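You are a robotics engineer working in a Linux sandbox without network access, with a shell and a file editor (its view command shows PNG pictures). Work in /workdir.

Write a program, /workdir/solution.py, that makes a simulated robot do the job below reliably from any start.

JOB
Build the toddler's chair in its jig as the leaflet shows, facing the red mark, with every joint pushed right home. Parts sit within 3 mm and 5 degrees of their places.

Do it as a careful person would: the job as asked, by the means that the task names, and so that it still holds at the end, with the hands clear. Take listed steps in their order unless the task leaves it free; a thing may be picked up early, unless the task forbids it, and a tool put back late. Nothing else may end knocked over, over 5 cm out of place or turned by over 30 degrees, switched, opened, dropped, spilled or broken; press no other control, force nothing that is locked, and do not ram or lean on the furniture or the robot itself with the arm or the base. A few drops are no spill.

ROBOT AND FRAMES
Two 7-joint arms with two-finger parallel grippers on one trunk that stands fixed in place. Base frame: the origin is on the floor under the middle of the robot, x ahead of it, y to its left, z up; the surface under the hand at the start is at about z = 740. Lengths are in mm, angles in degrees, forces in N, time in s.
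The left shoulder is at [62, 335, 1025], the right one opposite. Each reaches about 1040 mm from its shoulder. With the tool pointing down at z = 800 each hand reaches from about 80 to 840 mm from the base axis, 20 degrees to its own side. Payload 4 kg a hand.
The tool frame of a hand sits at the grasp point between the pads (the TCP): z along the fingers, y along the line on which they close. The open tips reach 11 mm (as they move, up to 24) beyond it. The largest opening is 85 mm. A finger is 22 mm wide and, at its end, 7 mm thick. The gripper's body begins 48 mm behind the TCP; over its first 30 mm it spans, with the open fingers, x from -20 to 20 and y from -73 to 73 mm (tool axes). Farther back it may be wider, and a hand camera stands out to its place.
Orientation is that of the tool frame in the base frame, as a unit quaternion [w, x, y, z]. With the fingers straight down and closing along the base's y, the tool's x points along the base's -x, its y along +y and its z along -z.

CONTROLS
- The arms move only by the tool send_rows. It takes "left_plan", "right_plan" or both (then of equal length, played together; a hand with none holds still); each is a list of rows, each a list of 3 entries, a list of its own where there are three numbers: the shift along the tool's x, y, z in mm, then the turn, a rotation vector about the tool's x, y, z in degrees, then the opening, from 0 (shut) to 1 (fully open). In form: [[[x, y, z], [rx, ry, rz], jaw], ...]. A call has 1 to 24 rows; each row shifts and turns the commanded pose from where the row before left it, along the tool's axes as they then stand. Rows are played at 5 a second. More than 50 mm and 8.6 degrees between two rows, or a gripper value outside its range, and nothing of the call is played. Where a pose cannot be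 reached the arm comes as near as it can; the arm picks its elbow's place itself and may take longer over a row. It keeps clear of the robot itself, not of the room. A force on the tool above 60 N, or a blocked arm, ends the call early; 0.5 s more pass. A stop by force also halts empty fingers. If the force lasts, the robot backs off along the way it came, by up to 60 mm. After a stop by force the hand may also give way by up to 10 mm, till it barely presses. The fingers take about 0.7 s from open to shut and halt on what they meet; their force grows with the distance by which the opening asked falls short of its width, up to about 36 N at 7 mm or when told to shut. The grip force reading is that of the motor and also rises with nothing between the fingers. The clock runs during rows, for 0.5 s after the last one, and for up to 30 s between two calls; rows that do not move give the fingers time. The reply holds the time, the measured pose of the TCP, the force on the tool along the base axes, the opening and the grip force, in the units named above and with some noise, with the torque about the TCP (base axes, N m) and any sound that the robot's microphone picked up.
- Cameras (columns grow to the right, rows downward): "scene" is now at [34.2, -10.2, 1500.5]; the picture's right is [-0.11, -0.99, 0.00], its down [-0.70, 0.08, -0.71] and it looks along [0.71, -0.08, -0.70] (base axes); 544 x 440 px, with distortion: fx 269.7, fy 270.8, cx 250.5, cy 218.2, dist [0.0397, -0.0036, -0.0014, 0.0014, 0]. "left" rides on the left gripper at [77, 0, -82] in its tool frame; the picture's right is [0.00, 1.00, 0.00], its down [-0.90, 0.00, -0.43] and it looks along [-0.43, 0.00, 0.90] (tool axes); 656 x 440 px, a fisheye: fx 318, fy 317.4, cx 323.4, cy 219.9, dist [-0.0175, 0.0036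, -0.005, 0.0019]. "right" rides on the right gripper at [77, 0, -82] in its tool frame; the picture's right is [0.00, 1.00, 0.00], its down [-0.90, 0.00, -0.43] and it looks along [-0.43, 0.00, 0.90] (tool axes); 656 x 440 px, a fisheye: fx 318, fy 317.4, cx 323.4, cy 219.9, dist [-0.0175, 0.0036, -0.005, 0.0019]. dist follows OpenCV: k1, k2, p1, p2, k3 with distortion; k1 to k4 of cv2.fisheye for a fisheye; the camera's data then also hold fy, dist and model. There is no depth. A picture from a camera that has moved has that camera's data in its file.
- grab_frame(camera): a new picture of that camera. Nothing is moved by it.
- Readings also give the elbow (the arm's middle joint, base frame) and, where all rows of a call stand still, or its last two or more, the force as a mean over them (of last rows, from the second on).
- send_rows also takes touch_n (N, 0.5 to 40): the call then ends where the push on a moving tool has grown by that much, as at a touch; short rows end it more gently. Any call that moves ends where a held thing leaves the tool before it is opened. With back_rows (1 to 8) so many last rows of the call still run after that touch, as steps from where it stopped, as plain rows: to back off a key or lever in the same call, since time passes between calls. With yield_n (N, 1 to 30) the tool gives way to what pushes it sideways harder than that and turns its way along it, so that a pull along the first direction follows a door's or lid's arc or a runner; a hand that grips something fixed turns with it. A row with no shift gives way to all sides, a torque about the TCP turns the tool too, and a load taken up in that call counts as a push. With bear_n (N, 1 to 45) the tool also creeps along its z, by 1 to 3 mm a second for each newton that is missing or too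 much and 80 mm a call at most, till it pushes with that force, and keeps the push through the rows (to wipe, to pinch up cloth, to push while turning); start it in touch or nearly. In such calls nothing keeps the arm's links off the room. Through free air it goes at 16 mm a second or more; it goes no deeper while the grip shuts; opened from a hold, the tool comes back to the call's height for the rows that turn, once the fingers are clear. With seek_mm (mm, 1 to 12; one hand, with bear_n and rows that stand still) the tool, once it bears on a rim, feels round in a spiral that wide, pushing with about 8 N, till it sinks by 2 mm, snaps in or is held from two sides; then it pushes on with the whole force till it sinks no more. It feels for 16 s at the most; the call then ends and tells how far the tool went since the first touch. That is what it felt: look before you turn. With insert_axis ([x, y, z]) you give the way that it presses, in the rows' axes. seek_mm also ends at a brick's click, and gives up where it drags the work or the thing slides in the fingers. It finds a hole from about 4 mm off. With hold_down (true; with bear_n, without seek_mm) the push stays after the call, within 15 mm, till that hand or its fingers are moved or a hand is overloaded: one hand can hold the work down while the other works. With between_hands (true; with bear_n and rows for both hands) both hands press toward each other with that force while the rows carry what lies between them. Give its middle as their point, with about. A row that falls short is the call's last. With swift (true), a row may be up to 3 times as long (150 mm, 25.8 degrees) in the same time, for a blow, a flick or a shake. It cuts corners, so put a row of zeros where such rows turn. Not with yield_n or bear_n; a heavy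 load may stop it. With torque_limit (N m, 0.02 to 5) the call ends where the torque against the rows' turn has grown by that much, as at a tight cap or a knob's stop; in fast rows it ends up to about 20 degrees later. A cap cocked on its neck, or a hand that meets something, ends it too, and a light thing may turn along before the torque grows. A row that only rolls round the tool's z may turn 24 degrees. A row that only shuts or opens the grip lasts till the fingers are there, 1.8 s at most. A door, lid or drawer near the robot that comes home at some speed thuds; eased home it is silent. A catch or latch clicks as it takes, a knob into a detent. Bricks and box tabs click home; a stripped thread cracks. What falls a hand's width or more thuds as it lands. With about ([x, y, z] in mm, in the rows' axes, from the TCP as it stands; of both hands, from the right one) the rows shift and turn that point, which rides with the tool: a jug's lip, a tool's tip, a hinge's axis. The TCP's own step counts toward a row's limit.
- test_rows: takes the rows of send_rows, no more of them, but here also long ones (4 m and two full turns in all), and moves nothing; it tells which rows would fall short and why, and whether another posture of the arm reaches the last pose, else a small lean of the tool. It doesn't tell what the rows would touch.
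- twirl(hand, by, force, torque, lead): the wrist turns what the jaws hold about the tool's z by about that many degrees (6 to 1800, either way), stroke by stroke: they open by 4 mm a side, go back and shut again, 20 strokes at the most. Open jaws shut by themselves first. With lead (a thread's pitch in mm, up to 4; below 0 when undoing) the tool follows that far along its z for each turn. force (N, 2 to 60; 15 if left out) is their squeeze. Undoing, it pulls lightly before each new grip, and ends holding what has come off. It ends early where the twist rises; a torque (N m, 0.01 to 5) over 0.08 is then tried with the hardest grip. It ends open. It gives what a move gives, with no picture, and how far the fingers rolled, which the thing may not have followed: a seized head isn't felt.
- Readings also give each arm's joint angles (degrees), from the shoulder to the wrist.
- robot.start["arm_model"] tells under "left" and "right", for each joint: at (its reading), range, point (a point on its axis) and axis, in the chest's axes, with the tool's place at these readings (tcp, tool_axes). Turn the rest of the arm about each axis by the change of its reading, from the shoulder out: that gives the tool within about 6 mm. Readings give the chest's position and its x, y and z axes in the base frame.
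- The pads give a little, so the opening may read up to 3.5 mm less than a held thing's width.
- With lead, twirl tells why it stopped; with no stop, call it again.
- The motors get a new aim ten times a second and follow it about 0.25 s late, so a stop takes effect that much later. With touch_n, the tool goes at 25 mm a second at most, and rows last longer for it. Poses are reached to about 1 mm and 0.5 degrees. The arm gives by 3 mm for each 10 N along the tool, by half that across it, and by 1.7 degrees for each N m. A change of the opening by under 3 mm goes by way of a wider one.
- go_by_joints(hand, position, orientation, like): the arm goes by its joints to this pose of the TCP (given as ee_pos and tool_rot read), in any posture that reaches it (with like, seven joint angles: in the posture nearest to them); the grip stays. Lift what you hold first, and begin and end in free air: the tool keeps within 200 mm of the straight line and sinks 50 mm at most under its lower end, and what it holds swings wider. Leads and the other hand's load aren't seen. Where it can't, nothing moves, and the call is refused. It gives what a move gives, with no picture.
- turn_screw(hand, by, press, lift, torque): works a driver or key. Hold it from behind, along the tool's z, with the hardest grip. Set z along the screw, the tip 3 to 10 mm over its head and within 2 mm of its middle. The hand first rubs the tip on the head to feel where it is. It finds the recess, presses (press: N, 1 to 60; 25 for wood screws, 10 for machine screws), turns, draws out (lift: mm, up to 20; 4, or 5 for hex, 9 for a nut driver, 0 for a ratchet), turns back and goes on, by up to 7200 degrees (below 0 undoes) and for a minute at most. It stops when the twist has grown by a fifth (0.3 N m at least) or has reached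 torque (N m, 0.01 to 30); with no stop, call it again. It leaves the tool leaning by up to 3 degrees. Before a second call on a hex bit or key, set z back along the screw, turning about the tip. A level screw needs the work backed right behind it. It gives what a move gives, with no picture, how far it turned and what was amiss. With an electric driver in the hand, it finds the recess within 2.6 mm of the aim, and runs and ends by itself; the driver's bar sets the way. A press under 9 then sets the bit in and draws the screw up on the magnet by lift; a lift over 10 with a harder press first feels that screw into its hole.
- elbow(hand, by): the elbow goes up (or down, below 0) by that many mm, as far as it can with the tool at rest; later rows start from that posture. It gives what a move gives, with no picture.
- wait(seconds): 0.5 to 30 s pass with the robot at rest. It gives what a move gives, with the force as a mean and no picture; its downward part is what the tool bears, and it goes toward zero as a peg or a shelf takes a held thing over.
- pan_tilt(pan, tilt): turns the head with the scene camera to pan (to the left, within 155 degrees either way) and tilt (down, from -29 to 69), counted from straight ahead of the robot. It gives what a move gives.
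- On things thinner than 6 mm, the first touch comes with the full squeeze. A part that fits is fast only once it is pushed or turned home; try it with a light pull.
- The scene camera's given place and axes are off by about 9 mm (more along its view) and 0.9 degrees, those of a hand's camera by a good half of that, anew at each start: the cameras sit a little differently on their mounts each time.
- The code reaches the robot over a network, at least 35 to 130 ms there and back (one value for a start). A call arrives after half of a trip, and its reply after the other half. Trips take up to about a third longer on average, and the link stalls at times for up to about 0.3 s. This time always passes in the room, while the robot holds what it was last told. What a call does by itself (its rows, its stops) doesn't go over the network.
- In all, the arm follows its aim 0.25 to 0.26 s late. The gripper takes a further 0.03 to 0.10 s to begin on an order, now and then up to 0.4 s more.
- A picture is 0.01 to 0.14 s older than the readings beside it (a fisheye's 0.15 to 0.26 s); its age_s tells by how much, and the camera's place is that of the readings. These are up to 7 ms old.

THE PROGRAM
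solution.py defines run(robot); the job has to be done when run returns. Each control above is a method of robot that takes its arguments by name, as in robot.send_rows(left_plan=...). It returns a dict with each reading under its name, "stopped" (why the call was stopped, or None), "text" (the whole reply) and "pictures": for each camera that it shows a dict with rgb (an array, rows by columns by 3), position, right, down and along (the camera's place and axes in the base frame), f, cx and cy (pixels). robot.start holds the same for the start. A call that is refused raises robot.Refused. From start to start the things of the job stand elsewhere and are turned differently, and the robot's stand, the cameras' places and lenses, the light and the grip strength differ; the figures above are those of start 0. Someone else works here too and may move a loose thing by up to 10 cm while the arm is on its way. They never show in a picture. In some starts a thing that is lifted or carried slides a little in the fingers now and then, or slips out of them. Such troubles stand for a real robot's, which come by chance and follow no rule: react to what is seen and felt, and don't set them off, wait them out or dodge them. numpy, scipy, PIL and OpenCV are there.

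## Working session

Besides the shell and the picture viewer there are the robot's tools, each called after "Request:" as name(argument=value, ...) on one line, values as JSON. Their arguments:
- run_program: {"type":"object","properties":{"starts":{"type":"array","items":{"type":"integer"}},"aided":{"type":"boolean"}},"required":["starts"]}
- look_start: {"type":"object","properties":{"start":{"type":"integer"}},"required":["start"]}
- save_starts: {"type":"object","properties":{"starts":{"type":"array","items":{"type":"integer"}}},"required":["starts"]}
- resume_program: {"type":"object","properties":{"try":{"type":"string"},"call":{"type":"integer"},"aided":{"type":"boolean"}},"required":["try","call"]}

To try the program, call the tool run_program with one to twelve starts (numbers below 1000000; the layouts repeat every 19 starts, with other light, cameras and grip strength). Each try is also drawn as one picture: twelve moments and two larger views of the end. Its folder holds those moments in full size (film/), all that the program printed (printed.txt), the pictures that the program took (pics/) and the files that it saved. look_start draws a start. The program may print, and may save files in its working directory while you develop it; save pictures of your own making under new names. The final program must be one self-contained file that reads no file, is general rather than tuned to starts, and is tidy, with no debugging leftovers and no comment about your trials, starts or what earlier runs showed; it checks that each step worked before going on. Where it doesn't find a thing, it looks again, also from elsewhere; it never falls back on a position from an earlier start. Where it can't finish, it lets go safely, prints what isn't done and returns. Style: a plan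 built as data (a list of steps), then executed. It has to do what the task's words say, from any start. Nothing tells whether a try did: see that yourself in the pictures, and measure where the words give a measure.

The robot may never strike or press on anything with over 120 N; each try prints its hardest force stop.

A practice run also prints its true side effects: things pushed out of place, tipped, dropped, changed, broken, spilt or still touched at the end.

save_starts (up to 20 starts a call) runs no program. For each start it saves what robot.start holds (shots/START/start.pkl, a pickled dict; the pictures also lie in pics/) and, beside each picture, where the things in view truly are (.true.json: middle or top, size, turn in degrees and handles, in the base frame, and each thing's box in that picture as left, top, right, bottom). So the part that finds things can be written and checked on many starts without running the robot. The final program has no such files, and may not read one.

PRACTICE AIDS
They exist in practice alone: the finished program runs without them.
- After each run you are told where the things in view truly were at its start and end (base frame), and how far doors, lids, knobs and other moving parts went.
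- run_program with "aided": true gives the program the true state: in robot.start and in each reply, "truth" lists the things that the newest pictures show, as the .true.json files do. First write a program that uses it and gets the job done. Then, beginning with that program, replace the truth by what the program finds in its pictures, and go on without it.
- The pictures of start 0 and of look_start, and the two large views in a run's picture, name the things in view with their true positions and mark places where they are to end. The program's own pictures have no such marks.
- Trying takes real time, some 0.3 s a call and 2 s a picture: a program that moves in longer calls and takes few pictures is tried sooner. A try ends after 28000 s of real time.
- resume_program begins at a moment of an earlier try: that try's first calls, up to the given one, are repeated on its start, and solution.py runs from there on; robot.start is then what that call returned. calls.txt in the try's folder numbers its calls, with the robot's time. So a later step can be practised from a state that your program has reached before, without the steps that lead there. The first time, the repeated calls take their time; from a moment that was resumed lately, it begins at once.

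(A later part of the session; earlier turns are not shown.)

```bash
cd /workdir; cat src/a_*.py src/b_*.py
```

```text
"""Builds the toddler's chair in its jig, step by step as the leaflet shows.

The hand cameras are first calibrated on the jig. Every part is then found by fitting its shape
to the pictures, picked up, measured again in the fingers, set in, pushed home and checked.
Lengths are in mm, angles in degrees, and a pose is a 4 x 4 matrix in the base frame.
"""
import collections
import contextlib
import functools
import itertools
from dataclasses import dataclass, replace

import cv2
import numpy as np
from scipy.optimize import least_squares
from scipy.spatial import ConvexHull
from scipy.spatial.transform import Rotation

# ---------------------------------------------------------------------------- poses and shapes

UP = np.array([0.0, 0.0, 1.0])
norm = np.linalg.norm


def shift(x=0.0, y=0.0, z=0.0):
    pose = np.eye(4)
    pose[:3, 3] = x, y, z
    return pose


def turn(x=0.0, y=0.0, z=0.0):
    """A turn by the rotation vector (x, y, z)."""
    pose = np.eye(4)
    pose[:3, :3] = cv2.Rodrigues(np.radians([float(x), float(y), float(z)]))[0]
    return pose


def nudge(six):
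    return shift(*six[:3]) @ turn(*six[3:])


def inverse(pose):
    back = np.eye(4)
    back[:3, :3] = pose[:3, :3].T
    back[:3, 3] = -pose[:3, 3] @ pose[:3, :3]
    return back


def apply(pose, points):
    return np.asarray(points, float) @ pose[:3, :3].T + pose[:3, 3]


def turn_of(pose):
    return np.degrees(Rotation.from_matrix(pose[:3, :3]).as_rotvec())


def offset_of(pose, place):
    """How far a pose is from a place, in mm and in degrees."""
    return norm(pose[:3, 3] - place[:3, 3]), norm(turn_of(inverse(place) @ pose))


def lean_of(pose):
    """The angle between a pose's z and the vertical."""
    return np.degrees(np.arccos(np.clip(pose[2, 2], -1, 1)))


def levelled(pose, z):
    """An upright pose at height z with the place and heading of the given one."""
    return shift(*pose[:2, 3], z) @ turn(z=np.degrees(np.arctan2(pose[1, 0], pose[0, 0])))


def unit(vectors):
    return vectors / (norm(vectors, axis=-1, keepdims=True) + 1e-12)


def box(x, y, z):
    """Corners of a box; each span is (low, high) or a half width."""
    spans = [(-span, span) if np.isscalar(span) else span for span in (x, y, z)]
    return np.array(list(itertools.product(*spans)), float)


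def prism(outline, low, high):
    """Corners of an outline in x, y drawn out along z."""
    return np.array([(x, y, z) for x, y in outline for z in (low, high)], float)


def plank(outline, half):
    """Corners of an outline in x, z drawn out along y."""
    return np.array([(x, y, z) for x, z in outline for y in (-half, half)], float)


def both_ends(piece):
    return [piece, piece * [-1, 1, 1]]


class Shape:
    """A solid made of convex pieces, with points sampled along its edges and over its faces."""

    def __init__(self, pieces, spacing=2.5, rounding=1.2):
        self.pieces, self.rounding = pieces, rounding
        self.corners = np.vstack(pieces)
        self.low, self.high = self.corners.min(0), self.corners.max(0)
        self.middle = (self.low + self.high) / 2
        self.radius = norm(self.high - self.low) / 2
        hulls = [ConvexHull(piece) for piece in pieces]
        faces = [np.unique(hull.equations.round(6), axis=0) for hull in hulls]
        most = max(map(len, faces))
        self.planes = np.array([np.resize(face, (most, 4)) for face in faces], np.float32)
        self._sample_edges(hulls, spacing)
        self._sample_faces(hulls)

    def _heights(self, points):
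        """Height of the points over every face, as [piece, face, point]."""
        points = np.asarray(points, np.float32).reshape(-1, 3)
        return self.planes[..., :3] @ points.T + self.planes[..., 3:]

    def distance(self, points):
        """A lower bound of the distance to the solid, negative inside it."""
        return self._heights(points).max(1).min(0).reshape(np.shape(points)[:-1])

    def hides(self, eye, points):
        """Whether the solid lies between the eye and each point."""
        start, end = self._heights(eye) + 0.05, self._heights(points) + 0.05
        cross = start / (start - end + 1e-9)
        enter = np.where(start > 0, np.where(end > 0, 2, cross), 0).max(1)
        leave = np.where(end > 0, cross, 1).min(1)
        return (enter < np.minimum(leave, 1)).any(0)

    def _sample_edges(self, hulls, spacing):
        points, along = [], []
        for hull in hulls:
            for one, neighbours in enumerate(hull.neighbors):
                for other in neighbours[neighbours > one]:
                    if hull.equations[one, :3] @ hull.equations[other, :3] < 0.995:
                        a, b = hull.points[np.intersect1d(*hull.simplices[[one, other]])]
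                        count = int(round(norm(b - a) / spacing))
                        points += [a + (b - a) * (i + 0.5) / count for i in range(count)]
                        along += [unit(b - a)] * count
        _, first = np.unique(np.round(points, 1), axis=0, return_index=True)
        points, along = np.array(points)[first], np.array(along)[first]
        # The share of a small ring round an edge that is solid gives the angle between its faces.
        across = unit(np.cross(along, [0.31, 0.53, 0.79]))
        angles = np.linspace(0, 2 * np.pi, 48, endpoint=False)[:, None, None]
        ring = np.cos(angles) * across + np.sin(angles) * np.cross(along, across)
        solid = self.distance(points + 0.3 * ring) < 1e-3
        share = solid.mean(0)
        real = (abs(share - 0.5) > 0.035) & (share < 0.9)
        self.edge_points, self.edge_along = points[real], along[real]
        self.edge_out = -unit((ring * solid[..., None]).sum(0))[real]
        self.edge_angle = 360 * share[real]

    def _sample_faces(self, hulls, count=700):
        chance = np.random.default_rng(0)
        corners = np.vstack([hull.points[hull.simplices] for hull in hulls])
        out = np.vstack([hull.equations[:, :3] for hull in hulls])
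        area = norm(np.cross(corners[:, 1] - corners[:, 0], corners[:, 2] - corners[:, 0]), axis=1)
        which = chance.choice(len(area), count, p=area / area.sum())
        points = (chance.dirichlet([1, 1, 1], count)[..., None] * corners[which]).sum(1)
        self.skin = points[self.distance(points + 0.2 * out[which]) > 0.1]


@dataclass(eq=False)
class Body:
    """A shape at a place."""
    kind: str
    shape: Shape
    pose: np.ndarray

    @property
    def middle(self):
        return apply(self.pose, self.shape.middle)

    def at(self, pose):
        return Body(self.kind, self.shape, pose)

    def distance(self, points):
        return self.shape.distance(apply(inverse(self.pose), points))

    def overlaps(self, other):
        """Whether a good share of either body lies within the other."""
        if norm(self.middle - other.middle) > self.shape.radius + other.shape.radius:
            return False
        return any((a.distance(apply(b.pose, b.shape.skin)) < -1.5).mean() > 0.05
                   for a, b in ((self, other), (other, self)))

    def hides(self, eye, points):
        off_ray = norm(np.cross(unit(points - eye), self.middle - eye), axis=1)
        hidden = off_ray < self.shape.radius
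        if hidden.any():
            back = inverse(self.pose)
            hidden[hidden] = self.shape.hides(apply(back, eye), apply(back, points[hidden]))
        return hidden


# ---------------------------------------------------------------------------- the kit

TABLE_Z = 740.0
PLATE, SOCKET = 18.0, 14.0
HALF_PITCH = 95.0
PIN_AT = HALF_PITCH / 3
LEG_HEIGHT, RAIL_HEIGHT, BOARD_HEIGHT, PEG_HEIGHT, SLAT_HEIGHT = 130.0, 34.0, 16.0, 54.0, 38.7
STAND_HEIGHT = 52.0
TENON, GROOVE_FOOT, POST_SHOULDER, POST_HEIGHT = 46.0, 64.0, 181.0, 197.0


def pin(low, high, foot=0.0):
    """A square pin with a tapered top, and a tapered foot of the given length."""
    return np.vstack([box(6, 6, (low + foot, high - 4)), box(4, 4, (low, high))])


def frame(outer, inner, z):
    """The four sides of a square ring."""
    return (both_ends(box((inner, outer), outer, z))
            + [box(inner, (inner, outer), z), box(inner, (-outer, -inner), z)])


def leg_pieces():
    """Dovetail slots open toward +x and +y round a square mortise."""
    floor = LEG_HEIGHT - RAIL_HEIGHT
    outlines = [[(-19, -19), (19, -19), (19, -7), (-19, -7)],
                [(9.4, -7), (19, -7), (19, -4.7)],
                [(9.4, 7), (19, 4.7), (19, 19), (9.4, 19)],
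                [(6.7, -7), (9.4, -7), (9.4, 9.4), (6.7, 9.4)],
                [(7, 7), (19, 7), (19, 19), (7, 19)]]
    outlines += [[(y, x) for x, y in outline] for outline in outlines[:4]]
    return [box(19, 19, (0, floor))] + [prism(outline, floor, LEG_HEIGHT) for outline in outlines]


def rail_pieces():
    tail = np.vstack([prism([(75.6, -3.9), (75.6, 3.9), (85, -6.2), (85, 6.2)], 4, RAIL_HEIGHT - 4),
                      prism([(75.6, -2), (75.6, 2), (83, -3.8), (83, 3.8)], 0, RAIL_HEIGHT)])
    return [box(75.6, 9, (0, RAIL_HEIGHT))] + both_ends(tail)


def board_pieces():
    z = (0, BOARD_HEIGHT)
    hole = (HALF_PITCH - 7, HALF_PITCH + 7)
    return ([box(120, (7, 28), z), box(120, (-28, -7), z), box(hole[0], 8, z)]
            + both_ends(box((hole[1], 120), 8, z)))


def post_pieces():
    """The groove opens toward +x."""
    z = (TENON, POST_SHOULDER)
    return [pin(0, TENON + 5, foot=3), pin(POST_SHOULDER, POST_HEIGHT),
            box((-14, 6), 14, z), box(14, (4.6, 14), z), box(14, (-14, -4.6), z),
            box(14, 14, (TENON, GROOVE_FOOT))]


def slat_pieces():
    low, high = SLAT_HEIGHT / 2 - 12, SLAT_HEIGHT / 2 + 12
    end = plank([(51, low), (72, 0), (85.5, 0), (88, 2.5), (88, SLAT_HEIGHT - 2.5),
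                 (85.5, SLAT_HEIGHT), (72, SLAT_HEIGHT), (51, high)], 4)
    return [box(51, 4, (low, high))] + both_ends(end)


def top_rail_pieces():
    crown = [(0, 52), (30, 50.5), (55, 47), (86, 32), (86, 0)]
    return ([plank(crown + [(-x, z) for x, z in crown], 12)]
            + both_ends(box((86, 119.5), 12, (0, 32))))


def jig_pieces():
    """The red mark lies toward -x."""
    socket = frame(31.6, 19.6, (PLATE, PLATE + SOCKET))
    corners = box(HALF_PITCH, HALF_PITCH, 0)[::2]
    return [box(134.6, 134.6, (0, PLATE))] + [side + corner for corner in corners for side in socket]


SHAPES = {
    "leg": Shape(leg_pieces()),
    "plain rail": Shape(rail_pieces()),
    "pinned rail": Shape(rail_pieces() + both_ends(pin(RAIL_HEIGHT, 50) + [PIN_AT, 0, 0])),
    "board": Shape(board_pieces()),
    "peg": Shape([pin(0, PEG_HEIGHT, foot=3)], 1.5, rounding=2.5),
    "post": Shape(post_pieces()),
    "slat": Shape(slat_pieces()),
    "top rail": Shape(top_rail_pieces()),
    "jig": Shape(jig_pieces(), 5, rounding=0),
    "stand": Shape([box(122, 27.5, (0, STAND_HEIGHT))], 5),
    "rack": Shape([box(85, 60, (0, 8))] + both_ends(box((70, 85), 60, (8, 24))), 5),
    "leaflet": Shape([apply(shift(z=1.4) @ turn(y=25), box((0, 2), 210, (0, 297)))], 6),
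    "wall": Shape([box(1000, (-200, 0), (0, 2000))], 500),
}

SQUARE = ("leg", "post", "peg")

# The kit as it is laid out: each kind, its number, and the height of its foot over the table.
KIT = [("stand", 1, 0), ("post", 2, 6), ("leg", 4, 0), ("slat", 3, 8), ("pinned rail", 2, 0),
       ("plain rail", 2, 0), ("top rail", 1, 0), ("board", 4, 0), ("peg", 2, 26), ("leaflet", 1, 0)]

# The heights over its foot at which an upright thing's outline shows best from above.
OUTLINE_LEVELS = {"stand": [52], "post": [181, 140], "leg": [130], "slat": [30], "pinned rail": [34],
                  "plain rail": [34], "top rail": [32], "board": [16], "peg": [52], "leaflet": [4]}


def part(kind, pose):
    return Body(kind, SHAPES[kind], pose)
```

```bash
cd /workdir; cat src/c_*.py src/d_*.py
```

```text
# ---------------------------------------------------------------------------- seeing

CAMERA = shift(77, 0, -82) @ turn(y=-25.47)
MOUNT_SPREAD = [6, 6, 12, 1, 1, 1]


def finger_reach(opening):
    """How far the finger tips stand beyond the TCP."""
    return float(np.interp(opening, [0, 25, 50, 70, 85], [24.3, 24.0, 21.0, 16.5, 11.0]))


def finger_pieces(opening):
    """Pad, knuckle and linkage of both fingers, and the palm, in the tool frame."""
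    half, tip = opening / 2, finger_reach(opening)
    elbow_y, elbow_z = (np.interp(opening, [0, 85], ends) for ends in ([64, 73], [-68, -92]))
    linkage = np.vstack([box(17, (half + 3, half + 32), (tip - 52, tip - 45)),
                         box(20, (5, 20), (-85, -70)), box(17, (20, elbow_y), (elbow_z - 5, elbow_z + 5))])
    side = [box(11, (half, half + 7), (tip - 38, tip)),
            box(8, (half + 6, half + 14), (tip - 38, tip - 6)),
            box(14, (half + 1, half + 18), (tip - 50, tip - 38)), linkage]
    return side + [piece * [1, -1, 1] for piece in side] + [box(20, 25, (-100, -49))]


@functools.cache
def finger_shape(opening):
    return Shape(finger_pieces(opening), 6)


def sample(image, pixels):
    """The image read between its pixels; zero outside."""
    flat = np.asarray(pixels, np.float32).reshape(-1, 2)
    padded = np.resize(flat, (-(-len(flat) // 512) or 1, 512, 2))
    values = cv2.remap(image, padded, None, cv2.INTER_LINEAR)
    return values.reshape(-1, *image.shape[2:])[:len(flat)].reshape(*pixels.shape[:-1], *image.shape[2:])


def edge_field(tone):
    """Edge strength from 0 to 1, times the cosine and sine of twice the edge's direction."""
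    gx, gy = (cv2.Scharr(tone, -1, *order, scale=1 / 32) for order in ((1, 0), (0, 1)))
    xx, yy, xy = (gx * gx).sum(2), (gy * gy).sum(2), (gx * gy).sum(2)
    return np.dstack([xx - yy, 2 * xy]) / (xx + yy + 0.05 ** 2)[..., None]


class Mount:
    """The error of a hand camera's given place, as a shift and turn in its own axes."""

    def __init__(self):
        self.error = np.zeros(6)


class View:
    """One picture of a hand's fisheye camera."""

    def __init__(self, picture, mount, tool, opening):
        self.mount, self.tool = mount, tool
        self.blockers = [Body("fingers", finger_shape(round(opening)), tool)]
        self.given = tool @ CAMERA
        axes = np.transpose([picture["right"], picture["down"], picture["along"]])
        self.given[:3, :3] = Rotation.from_matrix(axes).as_matrix()
        self.focal = np.array([picture["f"], picture["fy"]])
        self.centre = np.array([picture["cx"], picture["cy"]])
        self.lens = np.r_[picture["dist"][::-1], 1.0]
        self.rgb = picture["rgb"]
        self.size = np.array(self.rgb.shape[1::-1])
        red, green, blue = cv2.split(np.log(cv2.GaussianBlur(self.rgb.astype(np.float32), (0, 0), 0.7) + 60))
        self.tone = np.dstack([0.45 * red + 0.85 * green + 0.2 * blue, red - blue, 1.5 * (red - green)])
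        self._edges = {}

    @property
    def pose(self):
        return self.given @ nudge(self.mount.error)

    @property
    def eye(self):
        return self.pose[:3, 3]

    def project(self, points):
        seen = apply(inverse(self.pose), points)
        off_axis = np.hypot(seen[..., 0], seen[..., 1]) + 1e-9
        angle = np.minimum(np.arctan2(off_axis, seen[..., 2]), 1.5)
        scale = angle * np.polyval(self.lens, angle * angle) / off_axis
        return seen[..., :2] * scale[..., None] * self.focal + self.centre

    def within(self, pixels, margin=4):
        return (((pixels > margin) & (pixels < self.size - 1 - margin)).all(-1)
                & (norm(pixels - self.centre, axis=-1) < self.size[0] / 2 - margin))

    def sees(self, points, bodies=()):
        """Which points are in the picture and hidden neither by the hands nor by the bodies."""
        seen, eye = self.within(self.project(points)), self.eye
        for body in [*bodies, *self.blockers]:
            if seen.any():
                seen[seen] = ~body.hides(eye, points[seen])
        return seen

    def clear(self):
        """One where the picture shows the room, zero on the fingers and beyond the lens."""
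        pixels = np.stack(np.meshgrid(*map(np.arange, self.size)), -1)
        mask = self.within(pixels).astype(np.float32)
        for body in self.blockers:
            for piece in body.shape.pieces:
                points = apply(body.pose, (piece[:, None] + piece).reshape(-1, 3) / 2)
                cv2.fillConvexPoly(mask, cv2.convexHull(self.project(points).astype(np.int32)), 0)
        return cv2.erode(mask, np.ones((9, 9)))

    def tint(self):
        """Red over green and red over blue, as logarithms, beyond the grey of the table."""
        rgb = cv2.GaussianBlur(self.rgb.astype(np.float32), (0, 0), 0.8) + 8
        tint = np.log(rgb[..., :1] / rgb[..., 1:])
        lit = tint[(self.clear > 0) & (abs(rgb.mean(2) - 140) < 95)]
        grey = np.median(lit[lit[:, 1] <= np.median(lit[:, 1])], axis=0)
        return tint - np.minimum(grey, np.float32([0.22, 0.45]))

    def wood(self):
        """From zero to one, how much each pixel has the colour of the chair's parts."""
        return np.clip((self.tint[..., 0] + self.tint[..., 1] / 2 - 0.25) / 0.35, 0, 1)

    def red(self):
        return np.clip((self.tint[..., 0] - 0.6 * self.tint[..., 1] - 0.1) / 0.15, 0, 1)

    def edges(self, blur):
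        if blur not in self._edges:
            self._edges[blur] = cv2.GaussianBlur(edge_field(self.tone), (0, 0), blur)
        return self._edges[blur]


class Outline:
    """The edges of a body that one view should show."""

    def __init__(self, view, body, others=()):
        shape, axes = body.shape, body.pose[:3, :3]
        points = apply(body.pose, shape.edge_points)
        rays = unit(points - view.eye) @ axes
        sideways = np.cross(rays, shape.edge_along)
        grazing, half_sine = (unit(sideways) * shape.edge_out).sum(1), np.sin(np.radians(shape.edge_angle / 2))
        contour = (shape.edge_angle < 180) & (abs(grazing) > half_sine)
        use = (contour | (abs(shape.edge_angle - 180) > 60)) & (norm(sideways, axis=1) > 0.25)
        use[use] = view.sees(points[use], [body, *others])
        self.view, self.contour = view, contour[use]
        # Outer edges are rounded, so they show a little inside the shape.
        outward = np.where(contour[:, None], unit(sideways) * np.sign(grazing)[:, None], shape.edge_out)
        inset = (shape.edge_angle < 180)[:, None] * (outward - shape.edge_out / np.maximum(half_sine, 0.5)[:, None])
        self.points, self.along = (shape.edge_points + shape.rounding * inset)[use], shape.edge_along[use]
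        # Foreshortened and distant edges count for less, and so do mere creases.
        pixels_per_mm = norm(sideways, axis=1) * view.focal[0] / norm(points - view.eye, axis=1)
        self.weight = (np.minimum(pixels_per_mm, 2.0) * np.where(contour, 1.0, 0.5))[use]

    def drawn(self, poses):
        """Pixels of the edge points and the normals there, for one pose or a stack of them."""
        axes, place = np.swapaxes(poses[..., :3, :3], -1, -2), poses[..., None, :3, 3]
        pixels = self.view.project(self.points @ axes + place)
        tangent = unit(self.view.project((self.points + 0.5 * self.along) @ axes + place) - pixels)
        return pixels, tangent[..., ::-1] * [1, -1]

    def support(self, poses, blur):
        """How well each edge point lies on an edge of the picture, from -1 to 1."""
        pixels, normal = self.drawn(poses)
        edges = sample(self.view.edges(blur), pixels)
        nx, ny = normal[..., 0], normal[..., 1]
        return edges[..., 0] * (nx * nx - ny * ny) + edges[..., 1] * 2 * nx * ny

    def match(self, pose, reach):
        """Finds the picture's edge beside each edge point, within reach pixels."""
        pixels, self.normal = self.drawn(pose)
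        offsets = np.arange(-reach - 1, reach + 1.01, 0.5)
        line = pixels[:, None] + offsets[:, None] * self.normal[:, None]
        tangent = self.normal[:, None, ::-1] * [1, -1]
        profile = sum(sample(self.view.tone, line + k * tangent) for k in (-1.5, 0, 1.5)) / 3
        slope = norm(profile[:, 2:] - profile[:, :-2], axis=2)
        before, here, after, offsets = slope[:, :-2], slope[:, 1:-1], slope[:, 2:], offsets[2:-2]
        peaks = (here >= before) & (here > after) & self.view.within(line[:, 2:-2], 2)
        merit = peaks * here / (here + 0.15) * np.exp(-(offsets / reach) ** 2)
        best = np.arange(len(pixels)), merit.argmax(1)
        before, here, after = before[best], here[best], after[best]
        between = np.clip(0.25 * (after - before) / (2 * here - before - after + 1e-9), -0.5, 0.5)
        self.found = pixels + (offsets[best[1]] + between)[:, None] * self.normal
        self.trust = peaks[best] * here ** 2 / (here ** 2 + 0.05 ** 2)

    def misses(self, pose):
        return ((self.view.project(apply(pose, self.points)) - self.found) * self.normal).sum(1)


def fit(body, views, spread, others=(), reaches=(5, 3, 2, 2), about=None, mounts=()):
    """The body moved so that its edges lie on those of the views.

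    spread is how far it may be expected to shift and turn in the frame about (by default the base
    axes at its middle). The errors of the given camera mounts are fitted along with it.
    """
    about = shift(*body.middle) if about is None else about
    spread = np.r_[spread, np.tile(MOUNT_SPREAD, len(mounts))] + 1e-4
    state = np.concatenate([np.zeros(6)] + [mount.error for mount in mounts])

    def adopt(values):
        for i, mount in enumerate(mounts, 1):
            mount.error = values[6 * i:6 * i + 6].copy()
        return about @ nudge(values[:6]) @ inverse(about) @ body.pose

    def misses(values):
        pose = adopt(values)
        return np.concatenate([outline.misses(pose) for outline in outlines])

    for i, reach in enumerate(reaches):
        pose = adopt(state)
        if i % 2 == 0:
            outlines = outlines_of(body.at(pose), views, others)
        if not outlines:
            break
        for outline in outlines:
            outline.match(pose, reach)
        weight = np.concatenate([outline.weight * outline.trust for outline in outlines]) / 2
        miss = misses(state)
        slopes = np.transpose([(misses(state + 0.01 * step) - miss) / 0.01 for step in np.eye(len(state))])
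        change = np.zeros(len(state))
        for scale in (0.5 * reach, 0.35 * reach, 0.25 * reach):
            weighted = slopes.T * weight / (1 + ((miss + slopes @ change) / scale) ** 2)
            change = -np.linalg.solve(weighted @ slopes + np.diag(spread ** -2),
                                      weighted @ miss + state / spread ** 2)
        state = state + change
    return body.at(adopt(state))


def outlines_of(body, views, others=()):
    outlines = [Outline(view, body, others) for view in views]
    return [outline for outline in outlines if len(outline.points) > 5]


def agreement(body, views, others=()):
    """The share of the body's visible edges that the views confirm, and how much edge that is."""
    hits = total = 0.0
    for outline in outlines_of(body, views, others):
        outline.match(body.pose, 2)
        close = np.exp(-(outline.misses(body.pose) / 1.2) ** 2)
        hits += (outline.weight * outline.trust * close).sum()
        total += outline.weight.sum()
    return hits / (total + 5), total


def evidence(body, views, others=()):
    """Above zero where the views confirm more of the body's edges than chance would."""
    share, amount = agreement(body, views, others)
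    return (share - 0.35) * amount


def settle(body, views, spread, others=(), about=None, tries=250):
    """A random search within spread for the pose with most edge support, as a start for fit."""
    chance = np.random.default_rng(1)
    about = shift(*body.middle) if about is None else about
    best = np.zeros((1, 6))
    start = inverse(about) @ body.pose
    for blur, share in ((3.0, 1.0), (2.0, 0.4), (1.2, 0.15)):
        outlines = outlines_of(body.at(about @ nudge(best[0]) @ start), views, others)
        if not outlines:
            break
        trials = np.resize(best, (tries, 6)) + chance.uniform(-share, share, (tries, 6)) * spread
        trials = np.vstack([best, trials])
        poses = np.tile(np.eye(4), (len(trials), 1, 1))
        poses[:, :3, :3] = Rotation.from_rotvec(np.radians(trials[:, 3:])).as_matrix()
        poses[:, :3, 3] = trials[:, :3]
        merit = sum(outline.support(about @ poses @ start, blur) @ outline.weight for outline in outlines)
        best = trials[np.argsort(-merit)[:8]]
    return body.at(about @ nudge(best[0]) @ start)


class TopView:
    """Level slices through a patch of the room, put together from several views."""
    CELL = 2.0

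    def __init__(self, views, centre, half_size):
        self.views, self.slices = views, {}
        self.grid = self.cells(*half_size) + np.asarray(centre)[:2]

    def cells(self, half_x, half_y):
        x, y = (self.CELL * np.arange(-(half // self.CELL), half // self.CELL + 1) for half in (half_x, half_y))
        return np.stack(np.meshgrid(x, y), -1)

    def slice_at(self, z):
        """The edges and the wood colour that the views agree on at height z."""
        z = round(z)
        if z not in self.slices:
            points = np.dstack([self.grid, np.full(self.grid.shape[:2], z)])
            total, weights = 0.0, 0.0
            for view in self.views:
                pixels = view.project(points)
                steep = np.clip(unit(view.eye - points)[..., 2] - 0.35, 0, 1)
                weight = (sample(view.clear, pixels) * steep)[..., None]
                total += weight * np.dstack([edge_field(sample(view.tone, pixels)), sample(view.wood, pixels)])
                weights += weight
            mean = (total / (weights + 0.1)).astype(np.float32)
            mean[..., 2] **= 2
            self.slices[z] = cv2.split(mean)
        return self.slices[z]

    def search(self, body, levels, count):
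        """A body that is given resting at x = y = 0, at its likeliest places."""
        colour = {"jig": 0.0, "leaflet": 0.0, "stand": 0.3}.get(body.kind, 1.0)
        period = 360 if lean_of(body.pose) > 45 else 90 if body.kind in SQUARE + ("jig", "leaflet") else 180
        span = norm(apply(body.pose, body.shape.corners)[:, :2], axis=1).max()
        cells = self.cells(span + 10, span + 10)
        sections = [np.clip(0.5 - body.distance(np.dstack([cells, np.full(cells.shape[:2], z - 2.5)])) / 3, 0, 1)
                    for z in levels]
        best, best_yaw = np.full(self.grid.shape[:2], -9.0), np.zeros(self.grid.shape[:2])
        for yaw in np.linspace(-period / 2, period / 2, int(np.radians(period) * span / 5) + 3, endpoint=False):
            warp = cv2.getRotationMatrix2D((len(cells) // 2,) * 2, -yaw, 1)
            merit = 0.0
            for z, section in zip(levels, sections):
                inside = cv2.warpAffine(section, warp, section.shape)
                rim = cv2.dilate(inside, np.ones((7, 7))) - inside
                edges = edge_field(np.dstack([0.15 * inside] * 2))
                kernels = [*cv2.split(edges / norm(edges, axis=2).sum()),
                           colour * (inside / inside.sum() - 0.5 * rim / rim.sum())]
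                merit += sum(cv2.filter2D(layer, -1, kernel, borderType=cv2.BORDER_CONSTANT)
                             for layer, kernel in zip(self.slice_at(z), kernels)) / len(levels)
            best_yaw[merit > best] = yaw
            best = np.maximum(best, merit)
        peaks = np.argwhere(best == cv2.dilate(best, np.ones((13, 13))))
        peaks = sorted(map(tuple, peaks), key=lambda cell: -best[cell])[:count]
        return [body.at(shift(*self.grid[cell]) @ turn(z=best_yaw[cell]) @ body.pose) for cell in peaks]


def mean_colour(points, views, layer, bodies=()):
    """The mean of a colour layer of the views over those of the points that they see."""
    values = [sample(getattr(view, layer), view.project(points))[view.sees(points, bodies)] for view in views]
    values = np.concatenate(values)
    return values.sum() / (len(values) + 1)


def facing_the_mark(jig, views):
    """The jig turned so that its -x side has the red mark, and how red that side is."""
    mark = np.array([(x, y, PLATE + 1) for x in (-128, -118, -108) for y in range(-45, 46, 5)])
    turned = [jig.at(jig.pose @ turn(z=yaw)) for yaw in (0, 90, 180, 270)]
    redness = [mean_colour(apply(body.pose, mark), views, "red") for body in turned]
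    return turned[int(np.argmax(redness))], max(redness)


def find_jig(views):
    """The jig as the best single view shows it, or None."""
    found, best = None, 0.3
    for view in views:
        sought = part("jig", shift(z=TABLE_Z))
        levels = [TABLE_Z + PLATE + SOCKET]
        for jig in TopView([view], (620, 0), (360, 560)).search(sought, levels, 2):
            jig = fit(jig, [view], [10, 10, 10, 1, 1, 5])
            jig, redness = facing_the_mark(jig, [view])
            merit, amount = agreement(jig, [view])
            if redness > 0.1 and merit * amount / (amount + 100) > best:
                found, best = jig.at(levelled(jig.pose, TABLE_Z)), merit * amount / (amount + 100)
    return found


def calibrate(jig, views):
    """Sets the errors of the cameras' mounts so that all views agree on the jig, and returns it."""
    mounts = list(dict.fromkeys(view.mount for view in views))
    spread = np.r_[20, 20, 1, 5, np.tile(MOUNT_SPREAD, len(mounts))]

    def adopt(values):
        for mount, error in zip(mounts, values[4:].reshape(-1, 6)):
            mount.error = error.copy()
        return jig.pose @ shift(*values[:3]) @ turn(z=values[3])

    def misses(values):
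        pose = adopt(values)
        off = [(view.project(apply(pose, points)) - pixels).ravel() for view, points, pixels in marks]
        return np.concatenate(off + [values / spread])

    for reach in (18, 8):
        marks = []
        for view in views:
            seen = settle(jig, [view], [reach, reach, 1.5 * reach, 0, 0, 2], tries=600)
            seen = fit(seen, [view], [10, 10, 10, 1, 1, 3])
            points = Outline(view, seen).points[::10]
            marks.append((view, points, view.project(apply(seen.pose, points))))
        start = np.concatenate([np.zeros(4)] + [mount.error for mount in mounts])
        jig = jig.at(adopt(least_squares(misses, start, loss="soft_l1", x_scale=spread).x))
    return fit(jig, views, [5, 5, 1, 0, 0, 2], reaches=(4, 3, 2, 2), mounts=mounts)


def lookalikes(body):
    """The bodies that rest as this one does and differ from it only in slots, grooves or pins."""
    options = [body]
    if body.kind in ("leg", "post"):
        options = [body.at(body.pose @ turn(z=yaw)) for yaw in (0, 90, 180, 270)]
    if body.kind == "leg":
        options += [leg.at(leg.pose @ shift(z=LEG_HEIGHT) @ turn(y=180)) for leg in options]
    if body.kind in ("plain rail", "pinned rail"):
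        options = [part("plain rail", body.pose), part("pinned rail", body.pose)]
        if lean_of(body.pose) > 45:
            options.append(part("pinned rail", body.pose @ shift(z=RAIL_HEIGHT) @ turn(y=180)))
    return options


def identify(body, views, others):
    """The one of its lookalikes for which the views hold most evidence."""
    options = lookalikes(body)
    return max(options, key=lambda option: evidence(option, views, others)) if len(options) > 1 else body


def find_kit(views, jig):
    """The parts of the kit and their holders, as far as the views show them."""
    top = TopView(views, (jig.middle[0] + 130, jig.middle[1]), (370, 600))
    found = []
    for kind, count, foot in KIT:
        sought, levels = part(kind, shift(z=TABLE_Z + foot)), OUTLINE_LEVELS[kind]
        stands = [body for body in found if body.kind == "stand" and kind in ("post", "peg")]
        rivals = [body for body in [jig, *found] if body not in stands]
        options = []
        for body in top.search(sought, TABLE_Z + foot + np.array(levels), count + 16):
            held = all(stand.distance(body.pose[:3, 3] + 10 * UP) < -8 for stand in stands)
            if len(options) < count + 4 and held and not any(map(body.overlaps, rivals)):
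                body = identify(fit(body, views, [4, 4, 0, 0, 0, 4], found), views, found)
                body = fit(body, views, [2, 2, 0, 0, 0, 2], found, (2, 2))
                options.append((evidence(body, views, found), body))
        chosen = []
        for merit, body in sorted(options, key=lambda option: -option[0]):
            if len(chosen) < count and merit > 10 and body.kind == kind and not any(map(body.overlaps, chosen)):
                chosen.append(body)
        found += chosen
    slats = [body for body in found if body.kind == "slat"]
    if slats:
        rack = part("rack", levelled(slats[0].pose, TABLE_Z))
        rack.pose[:2, 3] = np.mean([slat.middle[:2] for slat in slats], 0)
        found.append(rack)
    return found


def find_wall(views, jig):
    """The wall along the table's right edge, which is the strongest long line on that side."""
    top = TopView(views, (jig.middle[0] + 150, jig.middle[1] - 600), (320, 300))
    lines = -top.slice_at(TABLE_Z)[0].mean(1)
    edge = top.grid[lines > 0.75 * lines.max(), 0, 1].max()
    return part("wall", shift(jig.middle[0], edge - 8))


def resting(kind, attitude, z):
    """A part in that attitude on a surface at height z, with its middle over x = y = 0."""
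    pose = attitude @ shift(*-SHAPES[kind].middle)
    return part(kind, shift(z=z - apply(pose, SHAPES[kind].corners)[:, 2].min()) @ pose)


class Relief:
    """The heights of the table and of all that stands on it and begins below a ceiling."""
    ORIGIN = np.array([200, -900])

    def __init__(self, bodies, ceiling=np.inf):
        self.heights = np.full((1800, 1100), TABLE_Z, np.float32)
        pieces = [apply(body.pose, piece) for body in bodies for piece in body.shape.pieces]
        for piece in sorted(pieces, key=lambda piece: piece[:, 2].max()):
            if piece[:, 2].min() < ceiling:
                outline = cv2.convexHull(np.round(piece[:, :2] - self.ORIGIN).astype(np.int32))
                cv2.fillConvexPoly(self.heights, outline, piece[:, 2].max())

    def rest(self, body):
        """The body let down and tilted about its middle till it lies as low as it can."""
        middle, best = body.middle, np.zeros(2)
        points = apply(body.pose, body.shape.edge_points) - middle
        for step in (9, 3, 1):
            tilts = best + step * np.array(sorted(itertools.product(range(-4, 5), repeat=2), key=norm))
            turned = np.array([apply(turn(*tilt), points) for tilt in tilts]) + middle
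            lifts = (sample(self.heights, turned[..., :2] - self.ORIGIN) - turned[..., 2]).max(1)
            best = tilts[lifts.argmin()]
        return body.at(shift(*middle + lifts.min() * UP) @ turn(*best) @ shift(*-middle) @ body.pose)


def find_stray(kind, views, centre, half_size, known):
    """A part that may lie or lean anywhere in a patch of the room; None if the views do not show it."""
    top = TopView(views, centre, half_size)
    found, best = None, 25.0
    for attitude, floor in itertools.product((np.eye(4), turn(x=90)), (0, 18, 40)):
        sought = resting(kind, attitude, TABLE_Z + floor)
        height = apply(sought.pose, sought.shape.corners)[:, 2].max()
        levels = [height] if attitude[2, 2] < 0.5 else TABLE_Z + floor + np.array(OUTLINE_LEVELS[kind])
        options = [body for body in top.search(sought, levels, 20) if not any(map(body.overlaps, known))]
        for body in options[:3]:
            body = fit(settle(body, views, [5, 5, 9, 6, 6, 4], known), views, [4] * 6, known)
            body = fit(identify(body, views, known), views, [2] * 6, known, (2, 2))
            merit = evidence(body, views, known)
            if merit > best and body.kind == kind and not any(map(body.overlaps, known)):
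                found, best = body, merit
    return found
```

```bash
cd /workdir; cat src/e_*.py src/f_*.py src/g_*.py
```

```text
# ---------------------------------------------------------------------------- reach and room

SIDE = {"left": 1, "right": -1}
UPPER_ARM, FOREARM, WRIST_TO_TCP = 420.8, 314.3, 309.5
JOINT_LIMITS = np.array([165, 120, 165, 140, 168, 113, 166])
TRUNK_RADIUS = 175.0
DOWN = turn(y=180)


def shoulder_of(side):
    return np.array([60.0, 330.0 * side, 1024.8])


def joints_for(side, tool, swivel=0.0):
    """Joint angles for a tool pose with the elbow swung out by swivel; None if out of range."""
    wrist = tool[:3, 3] - WRIST_TO_TCP * tool[:3, 2] - shoulder_of(side)
    span = norm(wrist)
    if not 280 < span < UPPER_ARM + FOREARM - 4:
        return None
    ahead = wrist / span
    above = unit(UP - ahead * ahead[2])
    outward = side * unit(np.array([-ahead[1], ahead[0], 0.0]))
    along = (UPPER_ARM ** 2 + span ** 2 - FOREARM ** 2) / (2 * span)
    swung = above * np.cos(np.radians(swivel)) + outward * np.sin(np.radians(swivel))
    elbow = ahead * along + swung * np.sqrt(UPPER_ARM ** 2 - along ** 2)
    angles, axes = [], np.eye(3)
    for link in (elbow, wrist - elbow, tool[:3, 2]):
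        x, y, z = link @ axes
        bend = -1 if not angles and x < 0 else 1
        angles += [np.degrees(np.arctan2(bend * y, bend * x)), bend * np.degrees(np.arctan2(np.hypot(x, y), z))]
        axes = axes @ (turn(z=angles[-2]) @ turn(y=angles[-1]))[:3, :3]
    x, y, _ = -tool[:3, 0] @ axes
    joints = np.array(angles + [np.degrees(np.arctan2(y, x))]) * [-side, 1, side, 1, side, 1, side]
    return joints if (abs(joints) < JOINT_LIMITS).all() and joints[5] > 14 else None


def arm_at(side, joints):
    """The tool pose and points along the arm's links at these joint angles."""
    q = joints * np.array([-side, 1, side, 1, side, 1, side])
    pose, points = shift(*shoulder_of(side)), []
    for i, (length, bare) in enumerate(((UPPER_ARM, 1), (FOREARM, 1), (WRIST_TO_TCP, 0.4))):
        pose = pose @ turn(z=q[2 * i]) @ turn(y=q[2 * i + 1])
        points.append(apply(pose, np.outer(np.linspace(0, bare * length, 8), UP)))
        pose = pose @ shift(z=length)
    return pose @ turn(z=q[6] + 180), np.vstack(points)


@functools.cache
def hand_shape(opening):
    """Fingers, housing and cameras in the tool frame."""
    ring = [(41 * np.cos(a), 41 * np.sin(a)) for a in np.radians(np.arange(22.5, 360, 45))]
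    housing = [prism(ring, -210, -95), box((-58, -30), 18, (-126, -80)),
               box((62, 96), 18, (-120, -80)), box((30, 70), 8, (-128, -100)),
               box((35, 78), 47, (-178, -126))]
    return Shape(finger_pieces(opening) + housing, 8)


@functools.cache
def probes_of(shape):
    return np.vstack([shape.corners, shape.edge_points, shape.skin[::2]])


@functools.lru_cache(256)
def bounds_of(shape, pose_bytes):
    corners = apply(np.frombuffer(pose_bytes).reshape(4, 4), shape.corners)
    return corners.min(0), corners.max(0)


def gap_to(points, bodies, most=40.0):
    """The least distance from the points to the bodies, up to most."""
    columns = np.ascontiguousarray(points.T)
    low, high = columns.min(1), columns.max(1)
    bounds = np.reshape([bounds_of(body.shape, body.pose.tobytes()) for body in bodies], (-1, 2, 3))
    apart = np.maximum(bounds[:, 0] - high, low - bounds[:, 1]).max(1)
    for body, bound in zip(bodies, apart):
        if bound < max(most, 0):
            shape, back = body.shape, inverse(body.pose)
            local = back[:3, :3] @ columns + back[:3, 3:]
            near = np.maximum(shape.low[:, None] - local, local - shape.high[:, None]).max(0) < most
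            if near.any():
                most = min(most, float(shape.distance(local[:, near].T).min()))
    return most


def looking_at(target, distance, heading, slant):
    """The tool pose whose camera looks at target toward heading, slant off the vertical."""
    return shift(*target) @ turn(z=heading) @ turn(y=-slant) @ DOWN @ shift(z=-distance) @ inverse(CAMERA)


# ---------------------------------------------------------------------------- moving

class Trouble(Exception):
    """A step went wrong in a way that a new look and a new plan may mend."""


class Refused(Trouble):
    """The robot did not take a call."""


class Slipped(Trouble):
    """The held part has left the fingers; body is where it last was."""

    def __init__(self, body):
        super().__init__(f"the {body.kind} slipped out of the fingers")
        self.body = body


@dataclass(eq=False)
class Stance:
    """A tool pose with the joint angles that reach it."""
    tool: np.ndarray
    joints: np.ndarray


class Room:
    """What is known to be where, and the robot's latest readings."""

    def __init__(self, robot):
        self.robot, self.readings = robot, robot.start
        self.jig, self.views = None, []
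        self.bodies, self.loose, self.lost, self.holders = [], [], [], []
        self.built, self.stops = {}, []
        self.hands = [Hand(self, name) for name in ("right", "left")]

    def call(self, control, **arguments):
        try:
            reply = getattr(self.robot, control)(**arguments)
        except self.robot.Refused as refusal:
            raise Refused(f"{control} was refused: {refusal}") from None
        if "time_s" in reply:
            self.readings = reply
        return reply

    def besides(self, *bodies):
        return [body for body in self.bodies if body not in bodies]

    def remove(self, body):
        self.bodies, self.loose = self.besides(body), [other for other in self.loose if other is not body]
        self.built = {name: other for name, other in self.built.items() if other is not body}

    def lay(self, body):
        self.bodies.append(body)
        self.loose.append(body)

    def lose(self, body):
        self.remove(body)
        self.lost.append(body)

    def gap(self, points, bodies, most=40.0):
        return gap_to(points, bodies, min(most, points[:, 2].min() - TABLE_Z))


class Hand:
    """One arm with its gripper and camera. load is the held part, placed in the tool frame."""

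    def __init__(self, room, name):
        self.room, self.name, self.side = room, name, SIDE[name]
        self.mount = Mount()
        self.rest = np.array([-20.0 * (self.side > 0), -10, 0, 105, 0, 85, 0])
        self.aim, self.jaw, self.load = self.tool, self.opening / 85, None

    def reading(self, what):
        return np.array(self.room.readings[f"{self.name}_{what}"], float)

    @property
    def tool(self):
        pose = shift(*self.reading("ee_pos"))
        pose[:3, :3] = Rotation.from_quat(np.roll(self.reading("tool_rot"), -1)).as_matrix()
        return pose

    @property
    def joints(self):
        return self.reading("joint angles")

    @property
    def opening(self):
        return float(np.clip(self.reading("opening"), 0, 85))

    @property
    def held(self):
        return self.load.at(self.tool @ self.load.pose)

    @property
    def other(self):
        return next(hand for hand in self.room.hands if hand is not self)

    def stance(self, tool):
        """A stance for the tool pose with the elbow as high as may be; None if out of reach."""
        if norm(tool[:3, 3] - WRIST_TO_TCP * tool[:3, 2] - shoulder_of(self.side)) < UPPER_ARM + FOREARM:
            for swivel in (0, -20, 20, -40):
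                joints = joints_for(self.side, tool, swivel)
                if joints is not None:
                    return Stance(tool, joints)
        return None

    def arm_gap(self, joints, bodies, other_joints):
        """How far the arm's links stay from the bodies, the table, the trunk and the other arm."""
        (tool, links), (other_tool, others) = arm_at(self.side, joints), arm_at(-self.side, other_joints)
        palms = [apply(pose, [[0, 0, -110], [0, 0, -50]]) for pose in (tool, other_tool)]
        girth = np.r_[np.full(len(links), 55), 110, 80]
        apart = norm(np.vstack([links, palms[0]])[:, None] - np.vstack([others, palms[1]]), axis=2)
        return min(self.room.gap(links, bodies, 120) - 60, norm(links[:, :2], axis=1).min() - TRUNK_RADIUS,
                   (apart - girth - girth[:, None]).min())

    def probes(self):
        points = probes_of(hand_shape(round(self.opening)))
        return np.vstack([points, apply(self.load.pose, probes_of(self.load.shape))]) if self.load else points

    def gap_at(self, joints):
        """How far the arm, the hand and its load stay from everything else at these joint angles."""
        return min(self.room.gap(apply(arm_at(self.side, joints)[0], self.probes()), self.room.bodies),
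                   self.arm_gap(joints, self.room.bodies, self.other.joints))

    def _move(self, control, **arguments):
        """Makes a call that moves this hand and tells whether it ended at a touch."""
        stopped = self.room.call(control, **arguments)["stopped"]
        if stopped:
            self.aim = self.tool
        if self.load and (self.opening < 3 or "left the tool" in (stopped or "")):
            fallen, self.load = self.held, None
            raise Slipped(fallen)
        if stopped and "touch_n" not in arguments:
            raise Trouble(stopped)
        return bool(stopped)

    def rows(self, rows, **options):
        return self._move("send_rows", **{f"{self.name}_plan": rows}, **options)

    def line(self, goal, step=25.0, **options):
        """Moves the tool straight to goal; tells whether a touch ended the move."""
        start = self.aim
        way, twist = goal[:3, 3] - start[:3, 3], turn_of(inverse(start) @ goal)
        count = int(min(24, max(norm(way) / step, norm(twist) / 4) + 1))
        rows = [[(way @ (start @ turn(*twist * i / count))[:3, :3] / count).tolist(),
                 (twist / count).tolist(), self.jaw] for i in range(count)]
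        touched = self.rows(rows, **options)
        share = (self.tool[:3, 3] - start[:3, 3]) @ way / (way @ way + 1e-6) if touched else 1.0
        self.aim = shift(*way * share) @ start @ turn(*twist * np.clip(share, 0, 1))
        return touched

    def grip(self, opening):
        """Sets the fingers to an opening in mm; zero grips as hard as they can."""
        if abs(self.jaw - opening / 85) > 0.01:
            self.jaw = opening / 85
            self.rows([[[0, 0, 0], [0, 0, 0], self.jaw]] * 2)

    def hone(self, goal, tolerance):
        """Corrects what the last move fell short of goal."""
        for _ in range(2):
            error = goal[:3, 3] - self.tool[:3, 3]
            if norm(error) > tolerance:
                self.line(shift(*error) @ self.aim @ turn(*turn_of(inverse(self.tool) @ goal)))

    def swing(self, stance):
        """Goes to a stance along a straight line in the joint angles."""
        quaternion = np.roll(Rotation.from_matrix(stance.tool[:3, :3]).as_quat(), 1)
        self._move("go_by_joints", hand=self.name, position=stance.tool[:3, 3].tolist(),
                   orientation=quaternion.tolist(), like=stance.joints.tolist())
        self.aim = stance.tool

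    def travel(self, goal):
        for refusals in range(4):
            route = next(itertools.islice(Router(self).routes(goal), 3 * refusals, None), None)
            if route is None:
                break
            with contextlib.suppress(Refused):
                for stance in route:
                    self.swing(stance)
                return
        raise Refused(f"the {self.name} arm has no clear way")

    def park(self):
        """Takes the arm up and back, out of the other's way."""
        joints = np.r_[self.rest[:6], np.clip(self.joints[6], -150, 150)]
        if abs(joints - self.joints).max() > 12:
            self.travel(Stance(arm_at(self.side, joints)[0], joints))

    def view_of(self, picture):
        view = View(picture, self.mount, self.tool, self.opening)
        if self.other.load:
            view.blockers.append(Body("hand", hand_shape(round(self.other.opening)), self.other.tool))
        return view

    def look(self):
        """A picture taken after the arm has come to rest."""
        self.room.call("wait", seconds=0.5)
        return self.view_of(self.room.call("grab_frame", camera=self.name)["pictures"][self.name])


class Router:
    """Finds ways for an arm, as lists of joint angles, that keep clear of everything known."""

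    def __init__(self, hand):
        self.hand, self.probes, self.gap = hand, hand.probes(), functools.cache(hand.gap_at)

    def tool(self, joints):
        return arm_at(self.hand.side, joints)[0]

    def clear(self, start, end, slope):
        """Whether the gap grows by slope per mm of way from both ends, till it is ample."""
        ends = [apply(self.tool(joints), self.probes) for joints in (start, end)]
        length = max(norm(ends[1] - ends[0], axis=1).max(), 2 * abs(np.subtract(end, start)).max())
        shares = np.linspace(0, 1, int(length / 12) + 3)[1:-1]
        first, last = (min(0.7 * self.gap(joints), self.gap(joints)) - 1 for joints in (start, end))
        needs = np.minimum(first + slope * length * shares, last + slope * length * (1 - shares))
        return all(self.gap(tuple(start + share * np.subtract(end, start))) > min(need, 25)
                   for share, need in zip(shares, needs))

    def raised(self, joints, height):
        """The joint angles with the tool that much higher: straight up if it can, else from the shoulder."""
        stance = self.hand.stance(shift(z=height) @ self.tool(joints))
        if stance and abs(stance.joints - joints).max() < 60:
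            return stance.joints
        return np.clip(joints + height / 10 * np.array([0, -1, 0, 0.5, 0, 0.5, 0]), -JOINT_LIMITS, JOINT_LIMITS)

    def arcs(self, first, last):
        """The straight way, and ever higher ones."""
        marks = first, (first + last) / 2, last
        floors = [self.tool(joints)[2, 3] for joints in marks]
        options = [[]] + [[self.raised(joints, by)] for by in (40, 90) for joints in (first, last)]
        for level in max(floors[::2]) + np.array([5, 50, 110, 180, 260]):
            a, b, c = (self.raised(joints, max(0, level - floor)) for joints, floor in zip(marks, floors))
            options += [[a], [c], [b], [a, c], [a, b, c]]
        for slope, stops in itertools.product((0.15, 0.03), options):
            path = [tuple(joints) for joints in (first, *stops, last)]
            if all(self.gap(joints) > 8 for joints in path[1:-1]):
                if all(self.clear(start, end, slope) for start, end in zip(path, path[1:])):
                    yield stops

    def detours(self, first, last):
        """Ways found by random steps from both ends."""
        chance, ends = np.random.default_rng(2), (first, last)
        trees = [[[tuple(end)]] for end in ends]
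        for i in range(600):
            own, other = trees[i % 2], trees[1 - i % 2]
            path = own[chance.integers(len(own))][:3]
            step = chance.normal([0, -4, 0, 0, 0, 0, 0], [8, 6, 3, 8, 8, 10, 12]) * chance.uniform(0.2, 1.6)
            joints = tuple(path[-1] + step + chance.uniform(0, 0.6) ** 2 * (ends[1 - i % 2] - path[-1]))
            bent = (np.abs(joints) < JOINT_LIMITS).all() and min(joints[3], joints[5]) > 14
            over_table = not self.hand.load or self.tool(joints)[0, 3] > min(self.tool(end)[0, 3] for end in ends) - 20
            if bent and over_table and self.gap(joints) > 8 and self.clear(path[-1], joints, 0.03):
                own.append(path + [joints])
                for rest in other[:1] + other[:0:-1][:4]:
                    if self.clear(joints, rest[-1], 0.03):
                        stops = (path + [joints] + rest[::-1])[1:-1]
                        yield np.array(stops[::-1] if i % 2 else stops)

    def stages(self, start, end):
        """The robot bends a swing to keep a load from tilting; short stages hold it to the way that was checked."""
        ups = [self.tool(start + share * (end - start))[2, :3] for share in np.linspace(0, 1, 5)]
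        tilt = np.degrees(norm(ups - unit(np.linspace(ups[0], ups[-1], 5)), axis=1).max())
        return np.linspace(start, end, int(np.sqrt(tilt / 3.5)) + 2 if self.hand.load else 2)[1:]

    def routes(self, goal):
        """Lists of stances that lead to goal, the best first."""
        ends = self.hand.joints, goal.joints
        for stops in itertools.chain(self.arcs(*ends), self.detours(*ends)):
            path = [ends[0], *stops, ends[1]]
            stops = [joints for start, end in zip(path, path[1:]) for joints in self.stages(start, end)]
            yield [Stance(self.tool(joints), joints) for joints in stops[:-1]] + [goal]


# ---------------------------------------------------------------------------- the leaflet's steps

@dataclass(eq=False)
class Step:
    """One part to be set in one place."""
    name: str
    kind: str
    place: np.ndarray   # in the plan: from the middle of the jig's plate
    depth: float = 0.0  # how far the part sinks from meeting its joint till it is home
    early: float = 0.0  # how far short of home the fingers may let go where they have no room


def at(x, y, z, heading):
    return shift(x, y, z) @ turn(z=heading)


BACK, FRONT, LEFT, RIGHT = HALF_PITCH, -HALF_PITCH, HALF_PITCH, -HALF_PITCH
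RAIL_FOOT = LEG_HEIGHT - RAIL_HEIGHT
SEAT = LEG_HEIGHT + BOARD_HEIGHT
POST_FOOT = SEAT - TENON
SLAT_FEET = {name: GROOVE_FOOT + i * SLAT_HEIGHT for i, name in enumerate(("lowest", "middle", "highest"))}

PLAN = [
    Step("back left leg", "leg", at(BACK, LEFT, 0, 180), SOCKET),
    Step("back right leg", "leg", at(BACK, RIGHT, 0, 90), SOCKET),
    Step("front left leg", "leg", at(FRONT, LEFT, 0, 270), SOCKET),
    Step("front right leg", "leg", at(FRONT, RIGHT, 0, 0), SOCKET),
    Step("back rail", "plain rail", at(BACK, 0, RAIL_FOOT, 90), RAIL_HEIGHT),
    Step("front rail", "plain rail", at(FRONT, 0, RAIL_FOOT, 90), RAIL_HEIGHT),
    Step("left rail", "pinned rail", at(0, LEFT, RAIL_FOOT, 0), RAIL_HEIGHT),
    Step("right rail", "pinned rail", at(0, RIGHT, RAIL_FOOT, 0), RAIL_HEIGHT),
    Step("rear middle board", "board", at(PIN_AT, 0, LEG_HEIGHT, 90), BOARD_HEIGHT, 11),
    Step("front middle board", "board", at(-PIN_AT, 0, LEG_HEIGHT, 90), BOARD_HEIGHT, 11),
    Step("back board", "board", at(BACK, 0, LEG_HEIGHT, 90), BOARD_HEIGHT, 15),
    Step("front board", "board", at(FRONT, 0, LEG_HEIGHT, 90), BOARD_HEIGHT, 15),
    Step("left peg", "peg", at(FRONT, LEFT, RAIL_FOOT, 0), SEAT - RAIL_FOOT, 30),
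    Step("right peg", "peg", at(FRONT, RIGHT, RAIL_FOOT, 0), SEAT - RAIL_FOOT, 30),
    Step("left post", "post", at(BACK, LEFT, POST_FOOT, 270), TENON),
    Step("right post", "post", at(BACK, RIGHT, POST_FOOT, 90), TENON),
    *(Step(f"{name} slat", "slat", at(BACK, 0, POST_FOOT + foot, 90), POST_HEIGHT - foot,
           POST_SHOULDER - foot - 20) for name, foot in SLAT_FEET.items()),
    Step("top rail", "top rail", at(BACK, 0, POST_FOOT + POST_SHOULDER, 90),
         POST_HEIGHT - POST_SHOULDER, 11),
]
```

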